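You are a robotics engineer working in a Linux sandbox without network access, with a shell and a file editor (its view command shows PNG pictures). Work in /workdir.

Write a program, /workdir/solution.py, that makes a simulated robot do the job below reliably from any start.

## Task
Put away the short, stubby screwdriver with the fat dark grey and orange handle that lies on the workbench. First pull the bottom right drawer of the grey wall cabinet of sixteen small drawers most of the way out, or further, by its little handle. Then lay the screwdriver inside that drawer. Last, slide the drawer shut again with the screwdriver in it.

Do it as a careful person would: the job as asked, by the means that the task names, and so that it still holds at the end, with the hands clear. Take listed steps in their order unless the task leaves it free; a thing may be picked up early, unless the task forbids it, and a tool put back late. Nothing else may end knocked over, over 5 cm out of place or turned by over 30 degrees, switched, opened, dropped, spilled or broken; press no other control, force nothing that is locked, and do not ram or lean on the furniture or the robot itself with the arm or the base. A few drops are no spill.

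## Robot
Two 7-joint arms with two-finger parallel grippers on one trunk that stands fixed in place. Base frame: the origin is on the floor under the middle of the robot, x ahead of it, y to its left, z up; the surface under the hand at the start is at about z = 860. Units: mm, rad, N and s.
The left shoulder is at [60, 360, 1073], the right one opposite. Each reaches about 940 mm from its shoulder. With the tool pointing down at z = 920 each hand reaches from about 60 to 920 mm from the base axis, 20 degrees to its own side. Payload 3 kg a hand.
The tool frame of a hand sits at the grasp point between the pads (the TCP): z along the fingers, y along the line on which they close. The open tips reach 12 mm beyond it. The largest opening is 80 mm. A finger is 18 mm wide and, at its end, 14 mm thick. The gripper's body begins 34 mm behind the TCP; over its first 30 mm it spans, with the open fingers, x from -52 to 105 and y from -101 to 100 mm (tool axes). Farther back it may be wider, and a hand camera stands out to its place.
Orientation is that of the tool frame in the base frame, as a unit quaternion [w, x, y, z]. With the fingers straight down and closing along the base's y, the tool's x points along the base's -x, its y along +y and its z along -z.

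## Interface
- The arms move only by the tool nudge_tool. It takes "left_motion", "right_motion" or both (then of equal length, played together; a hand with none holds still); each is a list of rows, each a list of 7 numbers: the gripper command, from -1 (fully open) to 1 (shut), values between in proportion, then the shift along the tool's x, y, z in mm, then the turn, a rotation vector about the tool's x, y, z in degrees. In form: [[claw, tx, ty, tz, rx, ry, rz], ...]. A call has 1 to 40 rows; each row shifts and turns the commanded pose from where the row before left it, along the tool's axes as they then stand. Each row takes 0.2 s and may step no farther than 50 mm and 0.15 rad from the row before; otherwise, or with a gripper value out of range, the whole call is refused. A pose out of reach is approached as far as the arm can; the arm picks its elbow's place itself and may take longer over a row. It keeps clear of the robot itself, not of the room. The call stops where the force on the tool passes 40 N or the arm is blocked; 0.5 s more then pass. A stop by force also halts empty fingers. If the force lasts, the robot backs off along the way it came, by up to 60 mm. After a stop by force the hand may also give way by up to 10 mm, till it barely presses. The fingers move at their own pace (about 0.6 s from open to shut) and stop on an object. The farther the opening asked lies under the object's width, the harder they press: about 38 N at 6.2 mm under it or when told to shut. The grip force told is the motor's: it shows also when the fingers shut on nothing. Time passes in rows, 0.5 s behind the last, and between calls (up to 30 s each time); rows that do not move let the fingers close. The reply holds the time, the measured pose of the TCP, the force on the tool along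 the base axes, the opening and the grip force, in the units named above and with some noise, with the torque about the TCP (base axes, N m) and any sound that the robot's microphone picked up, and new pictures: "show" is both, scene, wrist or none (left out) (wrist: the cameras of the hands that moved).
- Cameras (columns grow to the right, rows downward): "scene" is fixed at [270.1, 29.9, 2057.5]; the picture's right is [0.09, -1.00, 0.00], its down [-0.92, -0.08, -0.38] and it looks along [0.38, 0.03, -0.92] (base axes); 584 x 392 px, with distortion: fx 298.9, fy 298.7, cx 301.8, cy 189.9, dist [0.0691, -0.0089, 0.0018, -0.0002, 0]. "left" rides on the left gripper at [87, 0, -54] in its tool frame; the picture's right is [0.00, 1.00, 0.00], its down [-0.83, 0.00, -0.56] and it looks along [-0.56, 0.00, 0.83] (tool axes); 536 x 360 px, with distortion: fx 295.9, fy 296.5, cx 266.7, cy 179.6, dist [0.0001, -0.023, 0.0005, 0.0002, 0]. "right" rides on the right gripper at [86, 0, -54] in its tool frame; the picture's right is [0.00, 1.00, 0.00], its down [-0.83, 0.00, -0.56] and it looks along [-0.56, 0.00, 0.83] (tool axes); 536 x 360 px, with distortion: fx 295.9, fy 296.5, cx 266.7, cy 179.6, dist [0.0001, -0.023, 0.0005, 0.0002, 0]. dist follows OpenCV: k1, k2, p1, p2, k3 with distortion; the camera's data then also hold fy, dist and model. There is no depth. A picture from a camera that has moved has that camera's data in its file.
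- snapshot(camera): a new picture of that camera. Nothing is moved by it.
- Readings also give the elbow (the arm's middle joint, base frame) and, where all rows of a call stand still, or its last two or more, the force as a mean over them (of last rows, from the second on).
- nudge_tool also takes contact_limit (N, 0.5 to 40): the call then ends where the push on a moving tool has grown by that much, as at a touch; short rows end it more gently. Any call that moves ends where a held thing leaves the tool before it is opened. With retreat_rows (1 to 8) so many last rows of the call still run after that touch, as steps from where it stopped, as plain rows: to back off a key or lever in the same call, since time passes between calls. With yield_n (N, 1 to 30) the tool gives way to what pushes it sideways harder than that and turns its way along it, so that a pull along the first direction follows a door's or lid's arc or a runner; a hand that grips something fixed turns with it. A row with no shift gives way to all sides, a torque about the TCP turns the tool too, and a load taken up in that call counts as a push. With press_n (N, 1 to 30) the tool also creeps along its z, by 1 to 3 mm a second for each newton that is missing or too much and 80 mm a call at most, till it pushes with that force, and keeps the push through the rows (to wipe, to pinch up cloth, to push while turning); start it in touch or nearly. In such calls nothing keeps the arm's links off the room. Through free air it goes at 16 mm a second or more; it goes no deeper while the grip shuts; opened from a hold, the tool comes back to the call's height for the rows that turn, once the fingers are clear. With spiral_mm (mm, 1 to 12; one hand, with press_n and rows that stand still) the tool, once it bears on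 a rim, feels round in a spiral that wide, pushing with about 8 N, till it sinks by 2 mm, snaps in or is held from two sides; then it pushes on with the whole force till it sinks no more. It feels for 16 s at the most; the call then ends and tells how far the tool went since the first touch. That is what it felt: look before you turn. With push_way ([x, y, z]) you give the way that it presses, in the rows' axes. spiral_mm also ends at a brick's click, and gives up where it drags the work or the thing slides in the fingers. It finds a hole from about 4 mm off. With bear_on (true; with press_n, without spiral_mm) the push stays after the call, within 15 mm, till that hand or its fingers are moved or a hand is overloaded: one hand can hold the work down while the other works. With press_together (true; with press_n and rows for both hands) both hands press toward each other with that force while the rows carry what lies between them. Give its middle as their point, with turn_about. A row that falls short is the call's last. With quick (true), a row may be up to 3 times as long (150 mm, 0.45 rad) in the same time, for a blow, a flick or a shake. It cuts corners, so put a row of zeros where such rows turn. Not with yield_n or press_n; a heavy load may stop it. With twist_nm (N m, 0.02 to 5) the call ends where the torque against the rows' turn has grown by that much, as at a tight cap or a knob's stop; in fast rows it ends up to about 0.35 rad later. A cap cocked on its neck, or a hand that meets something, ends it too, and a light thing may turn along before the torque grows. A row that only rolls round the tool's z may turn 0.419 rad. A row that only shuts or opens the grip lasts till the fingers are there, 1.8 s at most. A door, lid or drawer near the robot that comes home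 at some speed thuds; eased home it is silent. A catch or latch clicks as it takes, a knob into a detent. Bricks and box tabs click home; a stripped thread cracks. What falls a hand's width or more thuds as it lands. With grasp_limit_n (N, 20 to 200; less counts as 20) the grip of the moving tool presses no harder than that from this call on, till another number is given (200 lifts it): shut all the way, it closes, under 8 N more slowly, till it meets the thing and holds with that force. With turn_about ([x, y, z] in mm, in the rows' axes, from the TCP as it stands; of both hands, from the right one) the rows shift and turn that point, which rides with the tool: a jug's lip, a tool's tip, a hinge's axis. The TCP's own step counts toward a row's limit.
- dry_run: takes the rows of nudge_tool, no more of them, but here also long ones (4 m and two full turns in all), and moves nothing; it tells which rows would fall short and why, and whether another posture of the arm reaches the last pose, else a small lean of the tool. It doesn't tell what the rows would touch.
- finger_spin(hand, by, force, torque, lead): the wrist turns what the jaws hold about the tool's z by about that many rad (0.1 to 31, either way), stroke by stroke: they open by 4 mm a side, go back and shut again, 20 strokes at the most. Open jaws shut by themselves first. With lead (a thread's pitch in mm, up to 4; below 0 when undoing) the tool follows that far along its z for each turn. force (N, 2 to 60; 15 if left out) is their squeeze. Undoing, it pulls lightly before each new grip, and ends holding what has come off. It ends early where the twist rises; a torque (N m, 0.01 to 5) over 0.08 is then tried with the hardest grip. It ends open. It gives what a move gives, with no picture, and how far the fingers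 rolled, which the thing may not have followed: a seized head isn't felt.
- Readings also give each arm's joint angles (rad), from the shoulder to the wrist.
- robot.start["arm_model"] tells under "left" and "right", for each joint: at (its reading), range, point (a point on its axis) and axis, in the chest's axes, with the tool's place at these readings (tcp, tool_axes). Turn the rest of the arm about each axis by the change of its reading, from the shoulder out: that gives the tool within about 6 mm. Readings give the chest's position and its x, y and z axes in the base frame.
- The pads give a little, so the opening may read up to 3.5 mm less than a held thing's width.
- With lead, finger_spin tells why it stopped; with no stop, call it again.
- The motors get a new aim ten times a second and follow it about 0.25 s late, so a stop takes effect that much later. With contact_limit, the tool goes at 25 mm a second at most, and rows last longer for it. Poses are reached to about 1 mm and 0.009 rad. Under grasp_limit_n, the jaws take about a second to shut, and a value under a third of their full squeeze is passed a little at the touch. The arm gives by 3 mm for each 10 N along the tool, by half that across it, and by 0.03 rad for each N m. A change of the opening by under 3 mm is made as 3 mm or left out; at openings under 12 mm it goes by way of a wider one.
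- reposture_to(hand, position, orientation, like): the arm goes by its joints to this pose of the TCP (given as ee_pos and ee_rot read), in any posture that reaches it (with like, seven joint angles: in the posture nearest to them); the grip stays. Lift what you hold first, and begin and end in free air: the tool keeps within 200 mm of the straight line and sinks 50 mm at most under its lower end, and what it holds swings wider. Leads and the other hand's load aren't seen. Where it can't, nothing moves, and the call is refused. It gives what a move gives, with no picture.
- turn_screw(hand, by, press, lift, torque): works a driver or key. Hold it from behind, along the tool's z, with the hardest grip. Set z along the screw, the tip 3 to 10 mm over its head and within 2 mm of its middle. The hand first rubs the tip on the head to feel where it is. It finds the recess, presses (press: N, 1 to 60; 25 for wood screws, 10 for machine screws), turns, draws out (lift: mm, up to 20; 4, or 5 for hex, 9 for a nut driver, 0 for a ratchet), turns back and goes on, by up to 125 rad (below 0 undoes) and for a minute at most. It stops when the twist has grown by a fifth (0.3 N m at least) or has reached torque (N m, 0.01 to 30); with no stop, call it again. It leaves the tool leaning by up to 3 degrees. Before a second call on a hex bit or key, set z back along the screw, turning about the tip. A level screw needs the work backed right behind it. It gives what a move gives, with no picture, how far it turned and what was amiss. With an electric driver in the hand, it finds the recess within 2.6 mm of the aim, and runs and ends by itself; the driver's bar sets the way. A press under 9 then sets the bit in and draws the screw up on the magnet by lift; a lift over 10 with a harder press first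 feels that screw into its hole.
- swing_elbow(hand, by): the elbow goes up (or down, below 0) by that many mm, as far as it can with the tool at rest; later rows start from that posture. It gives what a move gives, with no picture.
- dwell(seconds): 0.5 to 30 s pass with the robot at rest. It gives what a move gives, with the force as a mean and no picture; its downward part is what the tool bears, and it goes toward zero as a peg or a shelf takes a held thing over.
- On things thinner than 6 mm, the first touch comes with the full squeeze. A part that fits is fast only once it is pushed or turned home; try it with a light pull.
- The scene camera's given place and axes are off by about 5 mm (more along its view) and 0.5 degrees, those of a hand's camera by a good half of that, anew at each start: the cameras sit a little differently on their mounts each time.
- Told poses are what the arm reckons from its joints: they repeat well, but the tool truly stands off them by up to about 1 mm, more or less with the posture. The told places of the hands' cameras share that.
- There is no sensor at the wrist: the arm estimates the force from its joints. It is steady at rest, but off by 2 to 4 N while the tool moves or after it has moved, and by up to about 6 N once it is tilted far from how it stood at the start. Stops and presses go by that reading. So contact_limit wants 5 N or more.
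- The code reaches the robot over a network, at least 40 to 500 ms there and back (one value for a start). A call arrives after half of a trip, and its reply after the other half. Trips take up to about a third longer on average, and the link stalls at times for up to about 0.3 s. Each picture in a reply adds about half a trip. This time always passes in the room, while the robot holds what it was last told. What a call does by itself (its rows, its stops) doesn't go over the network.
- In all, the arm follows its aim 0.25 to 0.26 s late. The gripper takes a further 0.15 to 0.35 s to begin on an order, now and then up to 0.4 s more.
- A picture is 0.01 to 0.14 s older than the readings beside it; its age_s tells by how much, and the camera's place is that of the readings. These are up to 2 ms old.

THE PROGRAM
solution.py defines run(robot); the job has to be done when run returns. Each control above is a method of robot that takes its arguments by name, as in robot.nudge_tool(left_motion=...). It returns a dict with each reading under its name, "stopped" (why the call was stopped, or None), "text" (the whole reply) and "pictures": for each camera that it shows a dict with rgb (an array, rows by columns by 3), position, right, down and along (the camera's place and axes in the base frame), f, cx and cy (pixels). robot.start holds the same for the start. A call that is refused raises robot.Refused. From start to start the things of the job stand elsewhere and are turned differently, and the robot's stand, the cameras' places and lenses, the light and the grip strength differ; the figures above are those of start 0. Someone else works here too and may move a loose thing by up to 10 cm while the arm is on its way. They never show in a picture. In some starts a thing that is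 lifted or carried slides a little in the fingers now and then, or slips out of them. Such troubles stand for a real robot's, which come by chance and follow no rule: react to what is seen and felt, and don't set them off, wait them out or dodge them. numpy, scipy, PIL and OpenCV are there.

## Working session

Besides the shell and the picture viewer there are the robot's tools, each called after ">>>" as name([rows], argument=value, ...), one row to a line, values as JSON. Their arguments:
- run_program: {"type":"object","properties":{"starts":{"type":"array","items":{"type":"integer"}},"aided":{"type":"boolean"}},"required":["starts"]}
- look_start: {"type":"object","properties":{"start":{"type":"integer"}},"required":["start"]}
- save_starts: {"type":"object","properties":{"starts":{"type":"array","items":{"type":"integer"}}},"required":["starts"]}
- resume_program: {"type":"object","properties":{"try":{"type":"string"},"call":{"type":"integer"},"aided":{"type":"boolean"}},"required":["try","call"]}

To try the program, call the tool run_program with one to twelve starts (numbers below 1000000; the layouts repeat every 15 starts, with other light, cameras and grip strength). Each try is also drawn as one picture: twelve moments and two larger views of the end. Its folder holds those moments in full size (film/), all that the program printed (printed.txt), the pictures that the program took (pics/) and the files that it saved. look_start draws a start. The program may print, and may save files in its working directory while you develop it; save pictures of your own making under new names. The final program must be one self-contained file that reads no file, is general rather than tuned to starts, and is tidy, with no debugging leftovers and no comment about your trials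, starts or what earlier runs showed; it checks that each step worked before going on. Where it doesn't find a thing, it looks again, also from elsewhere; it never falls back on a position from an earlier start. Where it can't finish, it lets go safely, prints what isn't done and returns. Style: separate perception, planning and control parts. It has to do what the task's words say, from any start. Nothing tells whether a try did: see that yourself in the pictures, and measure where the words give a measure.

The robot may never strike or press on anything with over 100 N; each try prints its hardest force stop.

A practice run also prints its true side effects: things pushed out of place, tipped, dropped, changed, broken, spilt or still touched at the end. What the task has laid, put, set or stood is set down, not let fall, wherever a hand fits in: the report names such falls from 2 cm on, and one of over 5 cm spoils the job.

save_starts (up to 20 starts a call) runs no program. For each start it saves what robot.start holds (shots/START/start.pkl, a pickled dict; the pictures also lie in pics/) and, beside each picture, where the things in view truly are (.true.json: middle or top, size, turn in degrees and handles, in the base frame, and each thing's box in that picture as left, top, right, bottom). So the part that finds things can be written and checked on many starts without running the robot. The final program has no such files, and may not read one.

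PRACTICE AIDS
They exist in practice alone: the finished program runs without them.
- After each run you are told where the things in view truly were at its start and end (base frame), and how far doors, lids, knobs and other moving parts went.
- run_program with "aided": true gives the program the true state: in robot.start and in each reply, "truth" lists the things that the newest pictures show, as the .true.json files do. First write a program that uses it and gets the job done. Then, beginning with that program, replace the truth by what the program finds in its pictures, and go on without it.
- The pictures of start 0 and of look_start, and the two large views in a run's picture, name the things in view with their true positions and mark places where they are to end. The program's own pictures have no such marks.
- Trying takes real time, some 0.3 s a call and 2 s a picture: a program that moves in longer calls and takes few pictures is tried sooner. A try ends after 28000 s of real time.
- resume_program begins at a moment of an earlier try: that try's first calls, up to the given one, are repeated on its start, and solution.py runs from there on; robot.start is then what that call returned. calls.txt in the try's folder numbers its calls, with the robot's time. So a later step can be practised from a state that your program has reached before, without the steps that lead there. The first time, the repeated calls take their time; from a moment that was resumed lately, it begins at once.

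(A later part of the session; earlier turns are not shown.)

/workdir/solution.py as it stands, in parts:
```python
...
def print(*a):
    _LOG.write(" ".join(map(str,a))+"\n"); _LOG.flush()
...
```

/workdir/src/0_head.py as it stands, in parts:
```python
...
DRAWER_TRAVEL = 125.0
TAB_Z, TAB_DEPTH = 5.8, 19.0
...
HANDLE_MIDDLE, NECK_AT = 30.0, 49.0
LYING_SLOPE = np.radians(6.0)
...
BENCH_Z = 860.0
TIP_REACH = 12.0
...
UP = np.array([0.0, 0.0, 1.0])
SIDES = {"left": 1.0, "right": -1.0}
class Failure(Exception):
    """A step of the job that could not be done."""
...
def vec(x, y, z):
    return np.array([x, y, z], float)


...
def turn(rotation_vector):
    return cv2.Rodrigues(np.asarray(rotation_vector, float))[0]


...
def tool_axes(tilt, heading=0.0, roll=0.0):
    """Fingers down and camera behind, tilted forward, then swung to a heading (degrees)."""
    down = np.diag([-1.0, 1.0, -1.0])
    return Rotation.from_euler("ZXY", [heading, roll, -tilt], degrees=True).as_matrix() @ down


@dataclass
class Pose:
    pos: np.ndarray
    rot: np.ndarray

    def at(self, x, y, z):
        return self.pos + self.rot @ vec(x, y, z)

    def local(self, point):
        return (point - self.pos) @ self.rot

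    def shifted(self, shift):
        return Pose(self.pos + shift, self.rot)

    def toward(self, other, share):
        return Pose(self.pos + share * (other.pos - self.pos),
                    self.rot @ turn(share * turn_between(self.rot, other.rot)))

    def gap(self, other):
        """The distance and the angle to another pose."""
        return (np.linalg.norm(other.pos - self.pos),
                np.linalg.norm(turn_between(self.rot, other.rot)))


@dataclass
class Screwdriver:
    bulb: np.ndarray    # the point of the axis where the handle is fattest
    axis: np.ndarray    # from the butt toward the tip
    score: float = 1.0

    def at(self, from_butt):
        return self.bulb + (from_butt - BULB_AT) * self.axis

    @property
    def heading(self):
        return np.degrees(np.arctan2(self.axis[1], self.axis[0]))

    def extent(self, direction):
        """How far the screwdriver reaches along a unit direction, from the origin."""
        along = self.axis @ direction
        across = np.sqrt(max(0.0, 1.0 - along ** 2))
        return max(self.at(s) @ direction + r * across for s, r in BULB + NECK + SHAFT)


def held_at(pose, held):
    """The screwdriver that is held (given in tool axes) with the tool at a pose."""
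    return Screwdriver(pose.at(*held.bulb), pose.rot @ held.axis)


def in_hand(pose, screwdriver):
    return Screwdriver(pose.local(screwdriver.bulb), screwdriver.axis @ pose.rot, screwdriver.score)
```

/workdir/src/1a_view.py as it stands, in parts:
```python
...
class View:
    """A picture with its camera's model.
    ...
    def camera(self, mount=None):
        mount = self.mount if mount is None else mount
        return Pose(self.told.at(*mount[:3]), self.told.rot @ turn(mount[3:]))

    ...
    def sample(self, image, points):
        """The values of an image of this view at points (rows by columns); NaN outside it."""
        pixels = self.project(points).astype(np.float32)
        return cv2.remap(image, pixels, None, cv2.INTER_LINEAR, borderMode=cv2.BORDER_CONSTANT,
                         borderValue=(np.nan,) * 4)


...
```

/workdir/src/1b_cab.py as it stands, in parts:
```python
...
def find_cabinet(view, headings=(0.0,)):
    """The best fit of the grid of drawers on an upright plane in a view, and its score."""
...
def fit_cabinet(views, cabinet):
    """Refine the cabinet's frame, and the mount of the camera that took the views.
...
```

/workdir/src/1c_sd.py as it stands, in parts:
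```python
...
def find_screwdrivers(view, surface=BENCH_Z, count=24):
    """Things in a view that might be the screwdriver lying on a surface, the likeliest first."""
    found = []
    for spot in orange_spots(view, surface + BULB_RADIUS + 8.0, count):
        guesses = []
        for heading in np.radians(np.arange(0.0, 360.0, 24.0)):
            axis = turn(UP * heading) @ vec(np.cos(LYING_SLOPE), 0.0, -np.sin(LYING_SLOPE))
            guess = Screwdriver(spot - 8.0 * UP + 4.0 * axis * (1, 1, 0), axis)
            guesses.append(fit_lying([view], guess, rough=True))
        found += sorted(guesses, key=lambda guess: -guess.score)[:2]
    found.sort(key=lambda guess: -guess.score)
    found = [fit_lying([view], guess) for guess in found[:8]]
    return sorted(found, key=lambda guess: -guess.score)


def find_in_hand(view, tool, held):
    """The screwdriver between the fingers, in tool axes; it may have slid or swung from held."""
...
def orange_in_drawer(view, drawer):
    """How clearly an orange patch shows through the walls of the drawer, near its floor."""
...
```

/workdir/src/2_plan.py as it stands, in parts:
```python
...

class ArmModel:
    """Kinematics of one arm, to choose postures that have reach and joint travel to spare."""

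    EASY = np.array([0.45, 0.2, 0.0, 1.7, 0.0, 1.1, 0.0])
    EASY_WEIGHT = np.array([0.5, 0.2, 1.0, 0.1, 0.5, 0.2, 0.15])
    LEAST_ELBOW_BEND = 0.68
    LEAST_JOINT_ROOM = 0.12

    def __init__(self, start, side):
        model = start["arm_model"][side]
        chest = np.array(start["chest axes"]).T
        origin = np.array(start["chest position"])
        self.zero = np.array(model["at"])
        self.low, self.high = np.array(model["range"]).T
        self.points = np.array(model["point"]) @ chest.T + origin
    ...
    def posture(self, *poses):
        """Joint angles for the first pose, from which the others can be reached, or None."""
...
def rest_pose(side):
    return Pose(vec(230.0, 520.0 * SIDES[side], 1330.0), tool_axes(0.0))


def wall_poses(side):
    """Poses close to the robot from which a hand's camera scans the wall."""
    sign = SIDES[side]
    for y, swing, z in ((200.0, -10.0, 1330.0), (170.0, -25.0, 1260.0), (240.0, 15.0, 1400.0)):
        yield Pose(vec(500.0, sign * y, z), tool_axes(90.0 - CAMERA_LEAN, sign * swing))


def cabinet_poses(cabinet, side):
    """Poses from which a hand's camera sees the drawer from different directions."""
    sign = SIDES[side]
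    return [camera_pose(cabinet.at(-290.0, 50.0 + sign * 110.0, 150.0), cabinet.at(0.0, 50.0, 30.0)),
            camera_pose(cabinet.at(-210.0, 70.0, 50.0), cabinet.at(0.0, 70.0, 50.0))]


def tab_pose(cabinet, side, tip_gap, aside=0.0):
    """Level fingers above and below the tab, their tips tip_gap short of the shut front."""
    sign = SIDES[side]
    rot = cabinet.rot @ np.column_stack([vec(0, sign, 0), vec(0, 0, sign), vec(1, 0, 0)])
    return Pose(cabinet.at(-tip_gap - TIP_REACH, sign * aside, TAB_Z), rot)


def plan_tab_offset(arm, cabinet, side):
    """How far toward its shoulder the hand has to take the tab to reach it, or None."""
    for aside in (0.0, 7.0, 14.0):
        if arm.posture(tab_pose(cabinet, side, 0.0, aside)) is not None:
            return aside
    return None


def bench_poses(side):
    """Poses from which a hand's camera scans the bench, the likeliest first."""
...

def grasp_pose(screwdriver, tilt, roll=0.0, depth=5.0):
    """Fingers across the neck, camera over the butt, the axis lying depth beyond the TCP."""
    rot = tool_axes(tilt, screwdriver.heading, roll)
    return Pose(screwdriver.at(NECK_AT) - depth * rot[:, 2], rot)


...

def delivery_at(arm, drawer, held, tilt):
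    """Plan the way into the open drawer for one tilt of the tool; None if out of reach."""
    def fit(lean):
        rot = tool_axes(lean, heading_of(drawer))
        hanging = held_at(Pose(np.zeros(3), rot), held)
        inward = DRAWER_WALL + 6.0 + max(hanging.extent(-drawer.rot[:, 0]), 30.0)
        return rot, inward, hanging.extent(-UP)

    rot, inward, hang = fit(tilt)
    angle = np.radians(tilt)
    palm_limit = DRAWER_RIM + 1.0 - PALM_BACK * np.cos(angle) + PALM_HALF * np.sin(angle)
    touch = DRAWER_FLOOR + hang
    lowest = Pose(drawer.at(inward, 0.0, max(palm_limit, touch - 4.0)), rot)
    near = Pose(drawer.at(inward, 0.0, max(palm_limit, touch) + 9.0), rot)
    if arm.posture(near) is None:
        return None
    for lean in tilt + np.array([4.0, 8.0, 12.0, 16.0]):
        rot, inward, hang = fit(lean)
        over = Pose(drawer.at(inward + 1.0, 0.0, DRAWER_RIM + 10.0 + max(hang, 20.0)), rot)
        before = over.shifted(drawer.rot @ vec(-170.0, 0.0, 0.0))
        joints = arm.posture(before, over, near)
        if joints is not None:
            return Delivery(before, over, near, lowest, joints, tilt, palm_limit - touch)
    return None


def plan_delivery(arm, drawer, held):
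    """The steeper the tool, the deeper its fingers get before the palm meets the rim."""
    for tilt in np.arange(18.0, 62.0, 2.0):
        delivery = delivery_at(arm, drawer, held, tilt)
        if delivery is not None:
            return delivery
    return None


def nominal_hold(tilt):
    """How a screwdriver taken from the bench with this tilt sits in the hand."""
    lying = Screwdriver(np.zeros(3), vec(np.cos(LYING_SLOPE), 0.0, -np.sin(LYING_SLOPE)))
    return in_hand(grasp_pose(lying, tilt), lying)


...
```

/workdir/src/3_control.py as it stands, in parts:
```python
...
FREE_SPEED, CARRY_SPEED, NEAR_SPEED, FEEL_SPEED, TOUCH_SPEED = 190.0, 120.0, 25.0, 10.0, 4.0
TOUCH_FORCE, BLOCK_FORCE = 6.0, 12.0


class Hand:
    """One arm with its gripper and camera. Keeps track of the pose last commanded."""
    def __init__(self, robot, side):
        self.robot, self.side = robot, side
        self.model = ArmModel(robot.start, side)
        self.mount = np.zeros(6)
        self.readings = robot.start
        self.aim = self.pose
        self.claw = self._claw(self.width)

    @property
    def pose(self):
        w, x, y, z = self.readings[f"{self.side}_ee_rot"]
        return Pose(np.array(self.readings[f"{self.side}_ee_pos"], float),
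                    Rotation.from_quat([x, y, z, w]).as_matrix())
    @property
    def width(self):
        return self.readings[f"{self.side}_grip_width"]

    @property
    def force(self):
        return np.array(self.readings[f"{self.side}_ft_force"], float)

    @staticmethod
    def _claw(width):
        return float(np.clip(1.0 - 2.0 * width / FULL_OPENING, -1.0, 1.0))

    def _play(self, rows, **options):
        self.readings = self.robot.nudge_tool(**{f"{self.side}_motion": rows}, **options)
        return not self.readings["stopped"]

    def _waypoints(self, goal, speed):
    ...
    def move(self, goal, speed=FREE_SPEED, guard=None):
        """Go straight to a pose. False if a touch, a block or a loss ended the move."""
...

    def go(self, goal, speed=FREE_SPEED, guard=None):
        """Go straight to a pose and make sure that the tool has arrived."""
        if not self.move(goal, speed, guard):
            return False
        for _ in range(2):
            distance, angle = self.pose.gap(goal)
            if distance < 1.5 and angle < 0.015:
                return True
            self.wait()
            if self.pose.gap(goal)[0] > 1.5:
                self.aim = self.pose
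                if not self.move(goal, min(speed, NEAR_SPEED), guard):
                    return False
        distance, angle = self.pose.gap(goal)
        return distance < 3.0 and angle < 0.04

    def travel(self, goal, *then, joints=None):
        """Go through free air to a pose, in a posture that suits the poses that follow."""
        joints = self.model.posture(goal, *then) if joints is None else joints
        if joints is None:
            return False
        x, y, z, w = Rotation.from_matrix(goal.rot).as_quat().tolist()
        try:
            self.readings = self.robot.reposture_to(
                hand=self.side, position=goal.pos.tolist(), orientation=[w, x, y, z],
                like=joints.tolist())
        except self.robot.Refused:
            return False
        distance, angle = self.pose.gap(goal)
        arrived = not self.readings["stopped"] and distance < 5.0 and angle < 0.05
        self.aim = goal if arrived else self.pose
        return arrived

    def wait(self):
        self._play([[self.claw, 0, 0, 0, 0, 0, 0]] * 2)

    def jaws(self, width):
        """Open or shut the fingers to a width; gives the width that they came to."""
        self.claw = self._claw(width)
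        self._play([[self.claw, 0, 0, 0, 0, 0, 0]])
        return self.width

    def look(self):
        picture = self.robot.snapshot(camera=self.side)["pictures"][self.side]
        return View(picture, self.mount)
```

```bash
cd /workdir && python3 - <<'E'
s=open('/workdir/src/2_plan.py').read()
s=s.replace("LEAST_JOINT_ROOM = 0.12","LEAST_JOINT_ROOM = 0.06")
a=s.index("def grasp_pose"); b=s.index("@dataclass\nclass Delivery")
s=s[:a]+'''@dataclass
class Grasp:
    """A way to take the lying screwdriver by its neck, which then lies just beyond the TCP."""
    tilt: float
    mirrored: bool = False      # the camera stands over the tip instead of the butt

    def pose(self, screwdriver, height=0.0):
        rot = tool_axes(self.tilt, screwdriver.heading + 180.0 * self.mirrored)
        return Pose(screwdriver.at(NECK_AT) - 5.0 * rot[:, 2] + height * UP, rot)

    def hold(self):
        """The screwdriver so taken, in tool axes."""
        lying = lying_at(np.zeros(3), 0.0)
        return in_hand(self.pose(lying), lying)

    def reachable(self, arm, screwdriver):
        return arm.posture(self.pose(screwdriver, HIGH_HOVER), self.pose(screwdriver)) is not None


def laying_pose(place, rot, held):
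    """The tool pose at which the held screwdriver touches down with its handle at a place."""
    hanging = held_at(Pose(np.zeros(3), rot), held)
    height = max(hanging.extent(-UP), TIP_REACH + 1.0)
    return Pose(place - hanging.at(HANDLE_MIDDLE) * (1, 1, 0) + height * UP, rot)


'''+s[b:]
a=s.index("def nominal_hold")
s=s[:a]+'''def plan_grasps(arm, drawer):
    """The grasps with which the butt will reach the drawer's floor, or nearly; the best first."""
    rated = []
    for tilt in (-4.0, -8.0, -12.0, -16.0, -22.0, 2.0, 8.0):
        delivery = plan_delivery(arm, drawer, Grasp(tilt).hold())
        if delivery is not None:
            rated.append((max(delivery.shortfall, -1.5) + 0.2 * abs(tilt + 4.0), tilt))
    return [Grasp(tilt) for _, tilt in sorted(rated)]


def relay_places(screwdriver):
    """Places along the bench, toward and past the robot's middle, to lay the screwdriver anew."""
    x, y, _ = screwdriver.at(HANDLE_MIDDLE)
    return [vec(x, y - np.sign(y) * way, BENCH_Z) for way in np.arange(0.0, abs(y) + 150.0, 50.0)]


'''
s=s.replace("""        delivery = delivery_at(arm, drawer, held, tilt)
        if delivery is not None:
            return delivery
    return None
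""","""        delivery = delivery_at(arm, drawer, held, tilt)
        if delivery is not None:
            return delivery if delivery.shortfall < GREATEST_SHORTFALL else None
    return None
""")
s=s.replace("class ArmModel:","HIGH_HOVER, LOW_HOVER = 170.0, 75.0\nGREATEST_SHORTFALL = 12.0\n\n\nclass ArmModel:")
open('/workdir/src/2_plan.py','w').write(s)

s=open('/workdir/src/0_head.py').read()
s=s.replace("def held_at",'''def lying_at(bulb, heading):
    return Screwdriver(bulb, turn(UP * np.radians(heading)) @ vec(np.cos(LYING_SLOPE), 0.0, -np.sin(LYING_SLOPE)))


def held_at''')
open('/workdir/src/0_head.py','w').write(s)

s=open('/workdir/src/1c_sd.py').read()
s=s.replace("""        for heading in np.radians(np.arange(0.0, 360.0, 24.0)):
            axis = turn(UP * heading) @ vec(np.cos(LYING_SLOPE), 0.0, -np.sin(LYING_SLOPE))
            guess = Screwdriver(spot - 8.0 * UP + 4.0 * axis * (1, 1, 0), axis)
""","""        for heading in np.arange(0.0, 360.0, 24.0):
            guess = lying_at(spot + turn(UP * np.radians(heading)) @ vec(4.0, 0.0, -8.0), heading)
""")
s+='''def is_bare(view, place):
    """Whether a view shows nothing but the plain bench around a place."""
    x, y = np.arange(-20.0, 50.0, 2.0), np.arange(-70.0, 70.0, 2.0)
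    points = place + np.stack(np.broadcast_arrays(x[:, None], y, 0.0), axis=-1)
    tint = cv2.blur(view.sample(view.orange, points), (7, 7))
    return bool(np.all(np.abs(tint) < 0.25))


'''
open('/workdir/src/1c_sd.py','w').write(s)

s=open('/workdir/src/3_control.py').read()
s=s.replace("""        self.claw = self._claw(self.width)

    @property
    def pose""","""        self.claw = self._claw(self.width)
        self.held = None        # the screwdriver in tool axes, while the hand has it
        self.taken_at = None    # the pose at which it was last taken

    @property
    def pose""")
a=s.index("    @property\n    def force"); b=s.index("    @staticmethod")
s=s[:a]+'''    @property
    def holding(self):
        return self.claw == 1.0 and GRIP_WIDTHS[0] < self.width < GRIP_WIDTHS[1]

'''+s[b:]
s=s.replace("TOUCH_FORCE, BLOCK_FORCE = 6.0, 12.0\n","TOUCH_FORCE, BLOCK_FORCE = 6.0, 12.0\nGRIP_WIDTHS = (14.0, 32.0)\n")
a=s.index("    def go("); b=s.index("    def wait(")
s=s[:a]+'''    def go(self, goal, speed=FREE_SPEED, guard=None):
        """Go straight to a pose and make sure that the tool has arrived."""
        if not self.move(goal, speed, guard):
            return False
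        for _ in range(2):
            distance, angle = self.pose.gap(goal)
            if distance < 1.5 and angle < 0.015:
                return True
            self.wait()
            if self.pose.gap(goal)[0] > 1.5:
                self.aim = self.pose
                if not self.move(goal, min(speed, NEAR_SPEED), guard):
                    return False
        return self._arrived(goal)

    def feel(self, goal, speed, guard):
        """Move toward a pose till something stops the tool twice at one place. True if it did."""
        while not self.move(goal, speed, guard):
            stop = self.pose
            creep = stop.toward(goal, min(1.0, 4.0 / max(stop.gap(goal)[0], 1e-6)))
            if not self.move(creep, TOUCH_SPEED, guard) and self.pose.gap(stop)[0] < 1.5:
                return True
        return False

    def travel(self, goal, *then, joints=None):
        """Go through free air to a pose, in a posture that suits the poses that follow."""
        joints = self.model.posture(goal, *then) if joints is None else joints
        if joints is None:
            return False
        for detour in (None, self.aim.toward(goal, 0.5), goal):
            if detour is not None and not self.move(detour):
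                return False
            x, y, z, w = Rotation.from_matrix(goal.rot).as_quat().tolist()
            try:
                self.readings = self.robot.reposture_to(
                    hand=self.side, position=goal.pos.tolist(), orientation=[w, x, y, z],
                    like=joints.tolist())
                break
            except self.robot.Refused:
                continue
        return self._arrived(goal)

    def _arrived(self, goal):
        distance, angle = self.pose.gap(goal)
        arrived = not self.readings["stopped"] and distance < 4.0 and angle < 0.04
        self.aim = goal if arrived else self.pose
        return arrived

    def rise(self, height):
        """Go straight up to a height, gently at first, if the tool is lower."""
        for level, speed in ((min(height, self.aim.pos[2] + 15.0), NEAR_SPEED), (height, CARRY_SPEED)):
            if level > self.aim.pos[2] + 1.0:
                self.move(self.aim.shifted((level - self.aim.pos[2]) * UP), speed)

'''+s[b:]
open('/workdir/src/3_control.py','w').write(s.rstrip()+"\n\n\n")
E
cat > src/4_job.py <<'E'
# ======================================================================================
# The job
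# ======================================================================================

TAB_OPENING, GRASP_OPENING, RELEASE_OPENING = 18.0, 42.0, 30.0
STANDOFF = 110.0
TRAVEL_Z = BENCH_Z + 230.0
SURE, LIKELY, POSSIBLE = 0.7, 0.5, 0.3


def locate_cabinet(hands):
    """Scan the wall till the views agree. Gives the cabinet and the views that showed it."""
    sightings, headings = [], (0.0,)
    for poses in zip(*(wall_poses(hand.side) for hand in hands)):
        for hand, pose in zip(hands, poses):
            if hand.travel(pose):
                view = hand.look()
                cabinet, score = find_cabinet(view, headings)
                if score > 0.25:
                    sightings.append((score, cabinet, view))
        for _, cabinet, _ in sorted(sightings, key=lambda sighting: -sighting[0]):
            alike = [(score, view) for score, other, view in sightings if cabinet.gap(other)[0] < 35.0]
            if sum(score for score, _ in alike) > 0.75:
                return cabinet, [view for _, view in alike]
        headings = np.arange(-20.0, 21.0, 4.0)
    raise Failure("the cabinet was not found")


class Drawer:
    """The bottom right drawer, and the hand that works it."""

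    def __init__(self, hands):
        self.cabinet, views = locate_cabinet(hands)
        self.hand, self.other = sorted(
            hands, key=lambda hand: np.linalg.norm(hand.model.shoulder - self.cabinet.pos))
        self.views = [view for view in views if view.mount is self.hand.mount]
        self.aside = 0.0
        self.pulled = 0.0

    @property
    def frame(self):
        return Pose(self.cabinet.at(-self.pulled, 0.0, 0.0), self.cabinet.rot)

    def _tab(self, gap):
        return tab_pose(self.cabinet, self.hand.side, gap, self.aside)

    def _gap(self):
        return -self.cabinet.local(self.hand.pose.pos)[0] - TIP_REACH

    def _look(self):
        """Refine the cabinet with a new view; True if that view agrees with it."""
        self.views.append(self.hand.look())
        self.cabinet, agreeing = fit_cabinet(self.views, self.cabinet)
        note("look", self.cabinet.pos, agreeing, self.hand.mount)
        return agreeing >= 8

    def survey(self):
        """Measure the cabinet from close by, which also calibrates the hand's camera."""
        self.other.travel(rest_pose(self.other.side))
        agreed = [self.hand.travel(pose) and self._look()
                  for pose in cabinet_poses(self.cabinet, self.hand.side)]
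        self.hand.move(self.hand.aim.shifted(-70.0 * self.cabinet.rot[:, 0]))
        if not any(agreed):
            raise Failure("the cabinet was not recognised from close by")
        self.aside = plan_tab_offset(self.hand.model, self.cabinet, self.hand.side)
        if self.aside is None:
            raise Failure("the drawer's handle is out of reach")

    def face(self):
        """Bring the hand level before the drawer, with the fingers ready for the tab."""
        gap = max(self.pulled + STANDOFF, 170.0)
        if not self.hand.travel(self._tab(gap), self._tab(0.0)):
            raise Failure("the hand did not get before the drawer")
        self.hand.jaws(TAB_OPENING)

    def leave(self):
        """Draw the level fingers straight back from the drawer."""
        self.hand.jaws(TAB_OPENING)
        self.hand.move(self._tab(self._gap() + 25.0), NEAR_SPEED)
        self.hand.go(self._tab(max(self.pulled + STANDOFF, 170.0)))

    def _push_home(self):
        """Push on the drawer's front till it stops. Gives the gap left, or None with no stop."""
        self.hand.go(self._tab(self.pulled + TAB_DEPTH + 12.0), CARRY_SPEED)
        stopped = (self.hand.feel(self._tab(8.0), NEAR_SPEED, BLOCK_FORCE)
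                   or self.hand.feel(self._tab(-7.0), TOUCH_SPEED, TOUCH_FORCE))
        return self._gap() if stopped else None

    def _pinch(self):
        """Feel for the shut front, close on the tab, and take the cabinet's place from both."""
        gap = self._push_home()
        note("front", gap)
        if gap is None or gap > 5.0:
            return False
        self.cabinet = Pose(self.cabinet.at(-gap, 0.0, 0.0), self.cabinet.rot)
        self.pulled = 0.0
        self.hand.move(self._tab(3.0), NEAR_SPEED)
        if not 0.8 < self.hand.jaws(0.0) < 7.0:
            return False
        for _ in range(3):
            rise = self.hand.pose.pos[2] - self.hand.aim.pos[2]
            note("rise", rise)
            if abs(rise) < 0.4:
                break
            self.cabinet = self.cabinet.shifted(rise * UP)
            self.hand.move(self._tab(3.0), NEAR_SPEED)
        return True

    def _pull(self):
        """Draw the pinched tab out to the drawer's stop; True if it came all the way."""
        start = self._gap()
        if not self.hand.feel(self._tab(start + DRAWER_TRAVEL - 12.0), NEAR_SPEED, BLOCK_FORCE):
            self.hand.feel(self._tab(start + DRAWER_TRAVEL + 8.0), TOUCH_SPEED, TOUCH_FORCE + 2.0)
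        self.pulled = self._gap() - start
        note("pulled", self.pulled, self.hand.width)
        return self.hand.width > 0.8 and self.pulled > DRAWER_TRAVEL - 8.0

    def open(self):
        self.face()
        for _ in range(3):
            if self.pulled == 0.0:
                self._look()
                self.hand.go(self._tab(90.0))
                self._look()
            opened = self._pinch() and self._pull()
            self.leave()
            if opened:
                return
        raise Failure("the drawer did not come out")

    def shows_screwdriver(self):
        """Look through the drawer's front, from where the hand faces it."""
        clarity = orange_in_drawer(self.hand.look(), self.frame)
        note("orange", clarity)
        return clarity > 0.09

    def shut(self):
        for _ in range(3):
            gap = self._push_home()
            note("shut", gap)
            self.pulled = max(self._gap(), 0.0)
            self.leave()
            if gap is not None and gap < 1.5:
                return
        raise Failure("the drawer does not go all the way in")


def sight(hand):
    """The screwdriver as the hand's camera now sees it on the bench, or None."""
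    found = find_screwdrivers(hand.look())
    note("sight", [(f.bulb, round(f.heading), round(f.score, 2)) for f in found[:1]])
    return found[0] if found and found[0].score > LIKELY else None


def search(robot, hand):
    """Look for the screwdriver from more and more places; the likeliest sighting first."""
    found = []
    for pose in bench_poses(hand.side):
        if hand.travel(pose):
            found += find_screwdrivers(hand.look())
        if max((thing.score for thing in found), default=0.0) > SURE:
            break
    else:
        found += find_screwdrivers(View(robot.snapshot(camera="scene")["pictures"]["scene"]))
    places = []
    for thing in sorted(found, key=lambda thing: -thing.score):
        if thing.score > POSSIBLE and all(np.linalg.norm(thing.bulb - p.bulb) > 40.0 for p in places):
            places.append(thing)
    note("search", [(f.bulb, round(f.heading), round(f.score, 2)) for f in places])
    return places


def check_hold(hand):
    """Look at what the hand holds and note a slide. False if the screwdriver is gone."""
    hand.wait()
    if not hand.holding:
        hand.held = None
        note("lost")
        return False
    seen = find_in_hand(hand.look(), hand.pose, hand.held)
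    note("hold", hand.width, seen)
    if seen.score > LIKELY and np.linalg.norm(seen.bulb - hand.held.bulb) > 4.5:
        hand.held = seen
    return True


def home_in(hand, screwdriver, grasps):
    """Hover ever closer till the screwdriver stays where expected.

    Gives the screwdriver as last seen (None if it is gone) and the grasp (None if out of reach).
    """
    grasp, height = None, HIGH_HOVER
    for _ in range(8):
        if height == HIGH_HOVER:
            hand.rise(screwdriver.bulb[2] + HIGH_HOVER)
            grasp = next((g for g in grasps if g.reachable(hand.model, screwdriver)), None)
            if grasp is None or not hand.travel(grasp.pose(screwdriver, height), grasp.pose(screwdriver)):
                return screwdriver, None
        else:
            hand.go(grasp.pose(screwdriver, height), CARRY_SPEED)
        expected, screwdriver = screwdriver, sight(hand)
        if screwdriver is None:
            break
        off = max(np.linalg.norm(screwdriver.at(s) - expected.at(s)) for s in (0.0, NECK_AT))
        if height == LOW_HOVER and off < 7.0:
            return screwdriver, grasp
        height = LOW_HOVER if off < 20.0 else HIGH_HOVER
    return None, None


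def pick_up(hand, screwdriver, grasp):
    """Take the screwdriver from the low hover and lift it. True if the hand then has it."""
    hand.jaws(GRASP_OPENING)
    target = grasp.pose(screwdriver)
    hand.go(grasp.pose(screwdriver, LOW_HOVER), NEAR_SPEED)
    if not hand.feel(target.shifted(45.0 * UP), NEAR_SPEED, TOUCH_FORCE + 2.0):
        hand.feel(target, FEEL_SPEED, TOUCH_FORCE + 2.0)
    between = find_in_hand(hand.look(), hand.pose, grasp.hold())
    note("around", hand.pose.pos - target.pos, between)
    there = between.score > POSSIBLE and np.linalg.norm(between.bulb - grasp.hold().bulb) < 9.0
    if hand.pose.gap(target)[0] < 4.0 and there:
        hand.jaws(0.0)
        hand.held, hand.taken_at = in_hand(hand.pose, screwdriver), hand.pose
        if hand.holding:
            hand.rise(target.pos[2] + 60.0)
            if check_hold(hand):
                hand.rise(TRAVEL_Z)
                return True
    hand.held = None
    hand.jaws(GRASP_OPENING)
    hand.rise(TRAVEL_Z)
    return False


def lay_down(hand, pose):
    """Set the held screwdriver down on the bench at a laying pose, and rise from it."""
    above = Pose(vec(*pose.pos[:2], TRAVEL_Z), pose.rot)
    if hand.travel(above, pose):
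        hand.go(pose.shifted(LOW_HOVER * UP), CARRY_SPEED)
        if not hand.feel(pose.shifted(10.0 * UP), NEAR_SPEED, TOUCH_FORCE + 2.0):
            hand.move(pose.shifted(-5.0 * UP), TOUCH_SPEED, TOUCH_FORCE)
        hand.jaws(GRASP_OPENING)
        hand.held = None
        hand.rise(TRAVEL_Z)


def put_back(hand):
    """Lay the held screwdriver down where it was taken."""
    place = hand.taken_at.pos - 0.0
    lay_down(hand, laying_pose(vec(*place[:2], BENCH_Z), hand.taken_at.rot, hand.held))


def relay(drawer, screwdriver, grasps):
    """Lay the screwdriver anew, with either hand, so that the drawer's hand can take it."""
    worker = drawer.hand
    worker.travel(next(bench_poses(worker.side)))
    bench = worker.look()
    places = [place for k, place in enumerate(relay_places(screwdriver)) if k == 0 or is_bare(bench, place)]
    for hand in (worker, drawer.other):
        if hand is not worker:
            worker.travel(rest_pose(worker.side))
        seen, grasp = home_in(hand, screwdriver, [Grasp(-4.0), Grasp(4.0, mirrored=True)])
        if seen is None:
            break
        screwdriver = seen
        pose = grasp and plan_relay(hand.model, grasp, places, worker.model, grasps[0])
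        if pose and pick_up(hand, screwdriver, grasp):
            lay_down(hand, pose)
            break
    drawer.other.rise(TRAVEL_Z)
    drawer.other.travel(rest_pose(drawer.other.side))


def fetch(robot, drawer, grasps):
    """Find the screwdriver and take it with the drawer's hand. True if that hand has it."""
    hand = drawer.hand
    for sighting in search(robot, hand)[:3]:
        screwdriver, grasp = home_in(hand, sighting, grasps)
        if grasp is not None:
            return pick_up(hand, screwdriver, grasp)
        hand.rise(TRAVEL_Z)
        if screwdriver is not None and screwdriver.score > LIKELY:
            relay(drawer, screwdriver, grasps)
        if sighting.score > SURE:
            break
    return False


def deliver(drawer):
    """Lay the held screwdriver in the open drawer, and come back before it with empty fingers."""
    hand, delivery = drawer.hand, None
    for _ in range(5):
        held, last = hand.held, delivery
        delivery = plan_delivery(hand.model, drawer.frame, held)
        if delivery is None:
            delivery = last
            break
        note("delivery", delivery.tilt, delivery.shortfall)
        if last is not None:
            hand.go(Pose(hand.aim.pos - 120.0 * drawer.frame.rot[:, 0], hand.aim.rot), CARRY_SPEED)
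        arrived = hand.travel(delivery.before, joints=delivery.joints)
        if not check_hold(hand):
            return
        if not arrived or hand.held is not held:
            delivery = None
            continue
        arrived = hand.go(delivery.over, CARRY_SPEED)
        if not check_hold(hand):
            break
        if not arrived or hand.held is not held:
            continue
        if hand.go(delivery.near, NEAR_SPEED, BLOCK_FORCE):
            hand.move(delivery.lowest, TOUCH_SPEED, TOUCH_FORCE)
            note("low", hand.pose.pos - delivery.lowest.pos)
            hand.jaws(RELEASE_OPENING)
            hand.held = None
        hand.feel(delivery.over, NEAR_SPEED, BLOCK_FORCE)
        if hand.held is None or not check_hold(hand):
            break
    if delivery is not None:
        hand.go(delivery.before, CARRY_SPEED)
    if hand.held is not None:
        put_back(hand)


def stow(robot, drawer):
    """Get the screwdriver into the open drawer; the hand ends facing the drawer."""
    grasps = plan_grasps(drawer.hand.model, drawer.frame)
    note("grasps", grasps)
    if not grasps:
        raise Failure("the inside of the drawer is out of reach")
    for _ in range(7):
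        if fetch(robot, drawer, grasps):
            deliver(drawer)
            drawer.face()
            if drawer.shows_screwdriver():
                return
    raise Failure("the screwdriver could not be found, taken or laid in")


def stand_down(hands):
    """Put down whatever is held and bring the hands to rest, clear of everything."""
    for hand in hands:
        if hand.held is not None and hand.holding:
            put_back(hand)
        hand.rise(TRAVEL_Z)
        hand.travel(rest_pose(hand.side))


def run(robot):
    hands = [Hand(robot, side) for side in SIDES]
    to_do = ["pull the drawer out", "lay the screwdriver in it", "slide the drawer shut"]
    try:
        drawer = Drawer(hands)
        drawer.survey()
        drawer.open()
        to_do.pop(0)
        stow(robot, drawer)
        to_do.pop(0)
        drawer.shut()
        if not drawer.shows_screwdriver():
            raise Failure("the screwdriver does not show in the shut drawer")
        print("Done: the screwdriver is in the shut drawer.")
    except (Failure, robot.Refused) as trouble:
        print(f"Stopped: {trouble}. Not done: {'; '.join(to_do)}.")
    stand_down(hands)
E
cat >> src/2_plan.py <<'E'
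def plan_relay(arm, grasp, places, taker, wanted):
    """A laying pose for one arm's grasp, after which the taker can use its wanted grasp."""
    for place in places:
        for heading in (0.0, 45.0, -45.0, 90.0, -90.0, 135.0, -135.0, 180.0):
            rot = grasp.pose(lying_at(place, heading)).rot
            pose = laying_pose(place, rot, grasp.hold())
            laid = held_at(pose, grasp.hold())
            spare = [Screwdriver(laid.bulb + vec(0.0, y, 0.0), laid.axis) for y in (-20.0, 20.0)]
            if (all(wanted.reachable(taker, thing) for thing in spare)
                    and arm.posture(Pose(vec(*pose.pos[:2], TRAVEL_Z), rot), pose) is not None):
                return pose
    return None


E
python3 - <<'E'
s=open('/workdir/src/4_job.py').read().replace("TRAVEL_Z = BENCH_Z + 230.0\n","")
open('/workdir/src/4_job.py','w').write(s)
s=open('/workdir/src/2_plan.py').read().replace("GREATEST_SHORTFALL = 12.0\n","TRAVEL_Z = BENCH_Z + 230.0\nGREATEST_SHORTFALL = 12.0\n")
open('/workdir/src/2_plan.py','w').write(s)
E
cat > src/9_debug.py <<'E'


import json
np.set_printoptions(precision=2, suppress=True, linewidth=200)
_LOG = open("log.txt", "w")
_N = [0]
def note(*a):
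    _LOG.write("   # " + " ".join(map(str, a)) + "\n"); _LOG.flush()
def _wrap(name):
    f = getattr(Hand, name)
    def g(self, *a, **k):
        r = f(self, *a, **k)
        L = self.readings
        _LOG.write(f"t={L['t']:.1f} {self.side[0]} {name} -> {r} at={self.pose.pos} err={self.pose.pos-self.aim.pos} F={L[self.side+'_ft_force']} w={self.width} {(L.get('stopped') or '')[:90]} {L.get('sounds') or L.get('sound') or ''}\n"); _LOG.flush()
        return r
    setattr(Hand, name, g)
for _n in ("move", "travel", "jaws"): _wrap(_n)
def _look(self):
    p = self.robot.snapshot(camera=self.side)["pictures"][self.side]
    n = f"d{_N[0]:02d}"; _N[0] += 1
    cv2.imwrite(n + ".png", p["rgb"][..., ::-1])
    d = {k: (v.tolist() if hasattr(v, "tolist") else v) for k, v in p.items() if k != "rgb"}
    d.update(side=self.side, tool_pos=self.pose.pos.tolist(), tool_rot=self.pose.rot.tolist(), mount=self.mount.tolist())
    json.dump(d, open(n + ".json", "w")); note("picture", n)
    return View(p, self.mount)
Hand.look = _look
E
cat > mk.sh <<'E'
#!/bin/bash
cd /workdir
cat src/0_head.py src/1a_view.py src/1b_cab.py src/1c_sd.py src/2_plan.py src/3_control.py src/4_job.py src/9_debug.py $@ > solution.py
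python3 -c "import ast;ast.parse(open('solution.py').read())" && wc -l solution.py
E
chmod +x mk.sh; ./mk.sh; python3 -m pyflakes solution.py 2>&1 | head
```

```text
1295 solution.py
python3.13: No module named pyflakes
```

>>> run_program(starts=[20,21])

```text
start 20: the program ran to its end; ended at 135 s after 70 calls; force stops 0; side effects: none; picture: runs/009_start20/film.png
truly, at the start (base frame, mm): bottom right small parts cabinet drawer middle [964.0, 44.0, 1199.0], slid to 0.0 (shut 0.0, open 125.0); stubby screwdriver middle [310.0, -60.0, 872.0], turned 0.0 degrees
truly, at the end (base frame, mm): bottom right small parts cabinet drawer middle [964.0, 44.0, 1199.0], slid to -0.0 (shut 0.0, open 125.0); stubby screwdriver middle [957.0, 42.0, 1193.0], turned 1.0 degrees; bottom right small parts cabinet drawer inside top [966.0, 44.0, 1182.0], turned -90.0 degrees; big screwdriver middle [255.0, 592.0, 896.0], turned -172.0 degrees
truly, parts that move: bottom right small parts cabinet drawer slides from 0 (shut) to 125 (open) mm: 0 at the start, 0 to 124.8 on the way, -0 at the end; right screw turns from -1080 (shut) to 0 (open) degrees: 0 at the start, 0 to 0 on the way, 0 at the end; second third small parts cabinet drawer slides from 0 (shut) to 125 (open) mm: 0 at the start, 0 to 0 on the way, 0 at the end; top third small parts cabinet drawer slides from 0 (shut) to 125 (open) mm: 0 at the start, 0 to 0 on the way, 0 at the end; second second small parts cabinet drawer slides from 0 (shut) to 125 (open) mm: 0 at the start, 0 to 0 on the way, 0 at the end; third third small parts cabinet drawer slides from 0 (shut) to 125 (open) mm: 0 at the start, 0 to 0 on the way, 0 at the end; top second small parts cabinet drawer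 slides from 0 (shut) to 125 (open) mm: 0 at the start, 0 to 0 on the way, 0 at the end; third second small parts cabinet drawer slides from 0 (shut) to 125 (open) mm: 0 at the start, 0 to 0 on the way, 0 at the end
Done: the screwdriver is in the shut drawer.

start 21: the program ran to its end; ended at 151 s after 70 calls; force stops 0; side effects: none; picture: runs/009_start21/film.png
truly, at the start (base frame, mm): bottom right small parts cabinet drawer middle [964.0, -6.0, 1199.0], slid to 0.0 (shut 0.0, open 125.0); stubby screwdriver middle [449.0, -140.0, 872.0], turned -72.0 degrees
truly, at the end (base frame, mm): bottom right small parts cabinet drawer middle [964.0, -6.0, 1199.0], slid to -0.0 (shut 0.0, open 125.0); bottom right small parts cabinet drawer inside top [965.0, -6.0, 1182.0], turned -90.0 degrees; big screwdriver middle [255.0, 542.0, 896.0], turned -172.0 degrees; oak chisel middle [288.0, 616.0, 901.0], turned 21.0 degrees; maroon screwdriver middle [276.0, 562.0, 889.0], turned -172.0 degrees; long chisel middle [298.0, 542.0, 887.0], turned 180.0 degrees
truly, parts that move: bottom right small parts cabinet drawer slides from 0 (shut) to 125 (open) mm: 0 at the start, 0 to 124.8 on the way, -0 at the end; right screw turns from -1080 (shut) to 0 (open) degrees: 0 at the start, 0 to 0 on the way, 0 at the end; left screw turns from -1080 (shut) to 0 (open) degrees: -1080 at the start, -1080 to -1080 on the way, -1080 at the end; second right small parts cabinet drawer slides from 0 (shut) to 125 (open) mm: 0 at the start, 0 to 0 on the way, 0 at the end; top right small parts cabinet drawer slides from 0 (shut) to 125 (open) mm: 0 at the start, 0 to 0 on the way, 0 at the end; third right small parts cabinet drawer slides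 from 0 (shut) to 125 (open) mm: 0 at the start, 0 to 0 on the way, 0 at the end; second third small parts cabinet drawer slides from 0 (shut) to 125 (open) mm: 0 at the start, 0 to 0 on the way, 0 at the end; top third small parts cabinet drawer slides from 0 (shut) to 125 (open) mm: 0 at the start, 0 to 0 on the way, 0 at the end
Done: the screwdriver is in the shut drawer.
```

```bash
cd /workdir && wc -l src/*.py && cut -c1-210 runs/009_start21/log.txt | grep -v picture
```

```text
  136 src/0_head.py
    2 src/1_perc_stub.py
   61 src/1a_view.py
  144 src/1b_cab.py
  173 src/1c_sd.py
  249 src/2_plan.py
  141 src/3_control.py
  365 src/4_job.py
   26 src/9_debug.py
   90 src/collect.py
 1387 total
t=3.1 l travel -> True at=[ 499.9  200.2 1330. ] err=[-0.1  0.2  0. ] F=[0.3, -1.7, 1.3] w=80.1  
t=10.1 r travel -> True at=[ 499.6 -200.  1330.3] err=[-0.4  0.   0.3] F=[1.3, 0.1, -1.5] w=80.1  
t=17.2 l travel -> True at=[ 229.9  520.7 1330.3] err=[-0.1  0.7  0.3] F=[0.4, -1.0, 0.1] w=80.1  
t=20.9 r travel -> True at=[ 690.1  -26.8 1363.9] err=[-0.13 -0.16 -0.25] F=[-0.3, -1.2, -0.7] w=80.1  
   # look [ 888.3    -6.11 1210.94] 50 [ 0.22 -0.31  1.68 -0.   -0.    0.01]
t=23.3 r travel -> True at=[ 768.3   66.9 1300.9] err=[ 0.15 -0.34  0.34] F=[1.5, 0.3, -0.7] w=80.1  
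   # look [ 890.2    -4.94 1209.27] 40 [-0.13  0.21  3.81  0.   -0.    0.01]
t=26.4 r move -> True at=[ 698.7   66.7 1300.8] err=[ 0.55 -0.1   0.24] F=[-0.1, 0.0, -1.0] w=80.1  
t=29.2 r travel -> True at=[ 708.2   -6.1 1215. ] err=[-0.   -0.03 -0.07] F=[4.1, -1.0, -3.9] w=80.1  
t=31.2 r jaws -> 17.7 at=[ 708.2   -6.1 1214.9] err=[-0.   -0.03 -0.17] F=[4.0, -0.9, -3.8] w=17.7  
   # look [ 889.83   -5.86 1207.13] 61 [-0.97 -1.7   4.04  0.    0.    0.01]
t=33.8 r move -> True at=[ 788.1   -5.8 1213.2] err=[0.27 0.63 0.27] F=[0.0, 0.0, -3.6] w=17.7  
   # look [ 889.76   -6.01 1207.14] 32 [-1.22 -1.62  4.11  0.    0.    0.01]
t=36.5 r move -> True at=[ 846.5   -6.2 1212.9] err=[-0.26  0.02 -0.04] F=[1.7, 1.5, -3.4] w=17.7  
t=38.2 r move -> True at=[ 869.4   -6.2 1213.5] err=[-0.36 -0.09  0.56] F=[1.5, 0.9, -3.9] w=17.7  
t=41.5 r move -> False at=[ 877.8   -5.8 1213.3] err=[0. 0. 0.] F=[1.0, -0.1, -3.6] w=17.7 stopped in row 13 (right hand): the force on the tool changed by as much as was asked; the 
t=42.8 r move -> False at=[ 877.8   -5.7 1213.4] err=[0. 0. 0.] F=[1.0, 0.0, -3.0] w=17.7 stopped in row 3 (right hand): the force on the tool changed by as much as was asked; the  
   # front -0.04423223794699993
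t=43.7 r move -> True at=[ 874.4   -6.6 1213. ] err=[-0.4  -0.52  0.06] F=[2.0, -0.4, -3.6] w=17.7  
t=45.0 r jaws -> 3.0 at=[ 874.4   -6.4 1214.5] err=[-0.4  -0.32  1.56] F=[1.3, 0.8, -1.2] w=3.0  
   # rise 1.5648973018601282
t=46.0 r move -> True at=[ 874.4   -6.4 1214.5] err=[-0.4  -0.32  0.  ] F=[1.2, 0.8, -3.5] w=3.0  
   # rise 0.0
t=51.3 r move -> True at=[ 762.2   -6.6 1214.2] err=[ 0.8   0.05 -0.3 ] F=[3.1, 0.2, -3.1] w=3.0  
t=56.0 r move -> False at=[ 749.8   -6.7 1214.5] err=[0. 0. 0.] F=[3.3, 0.8, -3.4] w=3.0 stopped in row 20 (right hand): the force on the tool changed by as much as was asked; the 
t=57.6 r move -> False at=[ 749.8   -6.7 1214.5] err=[0. 0. 0.] F=[3.7, 0.9, -3.6] w=3.0 stopped in row 5 (right hand): the force on the tool changed by as much as was asked; the  
   # pulled 124.59994234651283 3.0
t=58.9 r jaws -> 18.0 at=[ 749.8   -6.7 1214.4] err=[ 0.   0.  -0.1] F=[3.1, 1.1, -3.9] w=18.0  
t=60.9 r move -> True at=[ 724.6   -6.6 1214.4] err=[-0.2   0.23 -0.1 ] F=[2.3, 1.1, -3.1] w=18.0  
t=62.8 r move -> True at=[ 642.8   -7.  1215. ] err=[-0.4   0.24  0.5 ] F=[3.2, 0.1, -2.9] w=18.0  
   # grasps [Grasp(tilt=-8.0, mirrored=False), Grasp(tilt=-4.0, mirrored=False), Grasp(tilt=-12.0, mirrored=False), Grasp(tilt=-16.0, mirrored=False), Grasp(tilt=-22.0, mirrored=False), Grasp(tilt=2.0, mirrored
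t=68.7 r travel -> True at=[ 330.2   20.2 1250.5] err=[0.2 0.2 0.5] F=[-0.3, -1.8, 1.9] w=18.0  
   # search [(array([ 440.31, -111.71,  875.  ]), -70, np.float32(0.91)), (array([ 678.87, -353.91,  875.  ]), 46, np.float32(0.58)), (array([618.9 ,  68.06, 875.  ]), 168, np.float32(0.37))]
t=72.3 r travel -> True at=[ 451.4 -142.4 1046.4] err=[ 0.16 -0.06 -0.21] F=[-1.1, 0.8, 2.9] w=18.0  
   # sight [(array([ 439.51, -110.61,  875.  ]), -71, np.float32(0.74))]
t=75.9 r move -> True at=[ 450.6 -141.3  951.8] err=[0.44 0.04 0.19] F=[0.4, -0.9, 3.5] w=18.0  
   # sight [(array([ 438.98, -109.75,  875.  ]), -72, np.float32(0.84))]
t=78.7 r jaws -> 42.0 at=[ 450.7 -141.4  951.9] err=[ 0.54 -0.06  0.29] F=[0.4, -0.8, 3.4] w=42.0  
t=79.7 r move -> True at=[ 449.7 -140.6  951.9] err=[0.56 0.05 0.29] F=[1.0, 0.1, 2.7] w=42.0  
t=81.6 r move -> True at=[ 449.  -139.9  921.4] err=[-0.14  0.75 -0.21] F=[0.7, -0.9, 4.0] w=42.0  
t=87.0 r move -> True at=[ 449.5 -140.6  877.5] err=[0.36 0.05 0.89] F=[1.0, -0.2, 2.5] w=42.0  
   # around [0.36 0.05 0.89] Screwdriver(bulb=array([29.99,  0.53,  9.16]), axis=array([-1.  ,  0.03, -0.06]), score=np.float32(0.71924746))
t=89.5 r jaws -> 21.6 at=[ 449.7 -140.6  877.4] err=[0.56 0.05 0.79] F=[1.4, -0.1, 1.8] w=21.6  
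t=90.9 r move -> True at=[ 449.9 -140.6  891.9] err=[0.76 0.05 0.29] F=[-0.1, -0.6, -0.4] w=21.6  
t=92.6 r move -> True at=[ 450.1 -140.9  937.5] err=[ 0.96 -0.25  0.89] F=[-0.9, -1.1, -1.1] w=21.6  
   # hold 21.6 Screwdriver(bulb=array([32.2 ,  0.35,  7.4 ]), axis=array([-1.  , -0.01, -0.03]), score=np.float32(0.7601252))
t=95.6 r move -> True at=[ 449.6 -140.7  952.2] err=[ 0.46 -0.05  0.59] F=[-0.2, -0.7, -0.3] w=21.6  
t=98.1 r move -> True at=[ 449.8 -141.3 1090.3] err=[ 0.66 -0.65  0.3 ] F=[-1.4, -1.0, -0.8] w=21.6  
   # delivery 36.0 -2.9308348622466784
t=100.7 r travel -> True at=[ 642.    -6.7 1295. ] err=[ 0.42  0.55 -0.41] F=[-0.2, -0.4, -2.1] w=21.6  
   # hold 21.6 Screwdriver(bulb=array([33.34,  0.58,  7.55]), axis=array([-1.  , -0.01, -0.04]), score=np.float32(0.88826185))
t=105.3 r move -> True at=[ 811.6   -6.7 1295.7] err=[ 0.02 -0.3   0.29] F=[-0.7, 0.7, -1.8] w=21.6  
   # hold 21.6 Screwdriver(bulb=array([33.65,  0.67,  7.01]), axis=array([-1.  , -0.03, -0.02]), score=np.float32(0.85488534))
t=110.3 r move -> True at=[ 814.7   -6.5 1234.6] err=[ 0.2  -0.12  0.08] F=[-0.1, 0.4, 0.4] w=21.6  
t=114.0 r move -> True at=[ 814.2   -6.3 1223.4] err=[-0.3   0.08  0.81] F=[0.8, 0.9, 0.3] w=21.6  
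   # low [-0.3   0.08  0.81]
t=115.3 r jaws -> 30.3 at=[ 814.2   -6.3 1223.4] err=[-0.3   0.08  0.81] F=[1.6, 1.1, 0.1] w=30.3  
t=119.0 r move -> True at=[ 811.2   -6.3 1295.5] err=[-0.38  0.1   0.09] F=[1.0, 0.4, -2.1] w=30.6  
t=121.9 r move -> True at=[ 640.9   -7.2 1295.8] err=[-0.68  0.05  0.39] F=[1.2, 0.4, -0.8] w=30.6  
t=125.0 r travel -> True at=[ 643.5   -6.9 1214.4] err=[ 0.3   0.34 -0.1 ] F=[1.6, 0.2, -3.2] w=30.6  
t=126.3 r jaws -> 18.6 at=[ 643.6   -7.  1214.4] err=[ 0.4   0.24 -0.1 ] F=[1.5, -0.1, -3.1] w=18.6  
   # orange 0.30628067
t=128.8 r move -> True at=[ 722.3   -6.1 1214.8] err=[0.1  0.75 0.3 ] F=[-0.1, -0.2, -3.4] w=18.6  
t=135.5 r move -> True at=[ 869.2   -6.  1215. ] err=[-0.6   0.11  0.5 ] F=[0.4, -0.7, -3.6] w=18.6  
t=138.9 r move -> False at=[ 877.3   -6.2 1215. ] err=[0. 0. 0.] F=[-0.4, 0.2, -4.4] w=18.3 stopped in row 13 (right hand): the force on the tool changed by as much as was asked; the 
t=140.4 r move -> False at=[ 877.2   -6.1 1215.2] err=[0. 0. 0.] F=[0.4, 0.3, -3.8] w=18.6 stopped in row 4 (right hand): the force on the tool changed by as much as was asked; the  
   # shut 0.6019926766202577
t=141.4 r jaws -> 18.6 at=[ 877.3   -6.1 1215. ] err=[ 0.1  0.  -0.2] F=[0.3, 0.5, -3.8] w=18.6  
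t=143.1 r move -> True at=[ 852.9   -6.  1214.6] err=[0.6 0.2 0.1] F=[4.0, 0.6, -3.7] w=18.6  
t=145.2 r move -> True at=[ 708.2   -6.7 1214.5] err=[0.4  0.22 0.  ] F=[1.8, 0.3, -3.1] w=18.6  
   # orange 0.30564094
t=146.6 l travel -> True at=[ 229.9  520.3 1330.1] err=[-0.1  0.3  0.1] F=[0.7, -1.9, 0.9] w=80.1  
t=150.8 r travel -> True at=[ 229.5 -520.  1329.8] err=[-0.5  0.  -0.2] F=[2.3, -0.1, 3.2] w=18.6  
```

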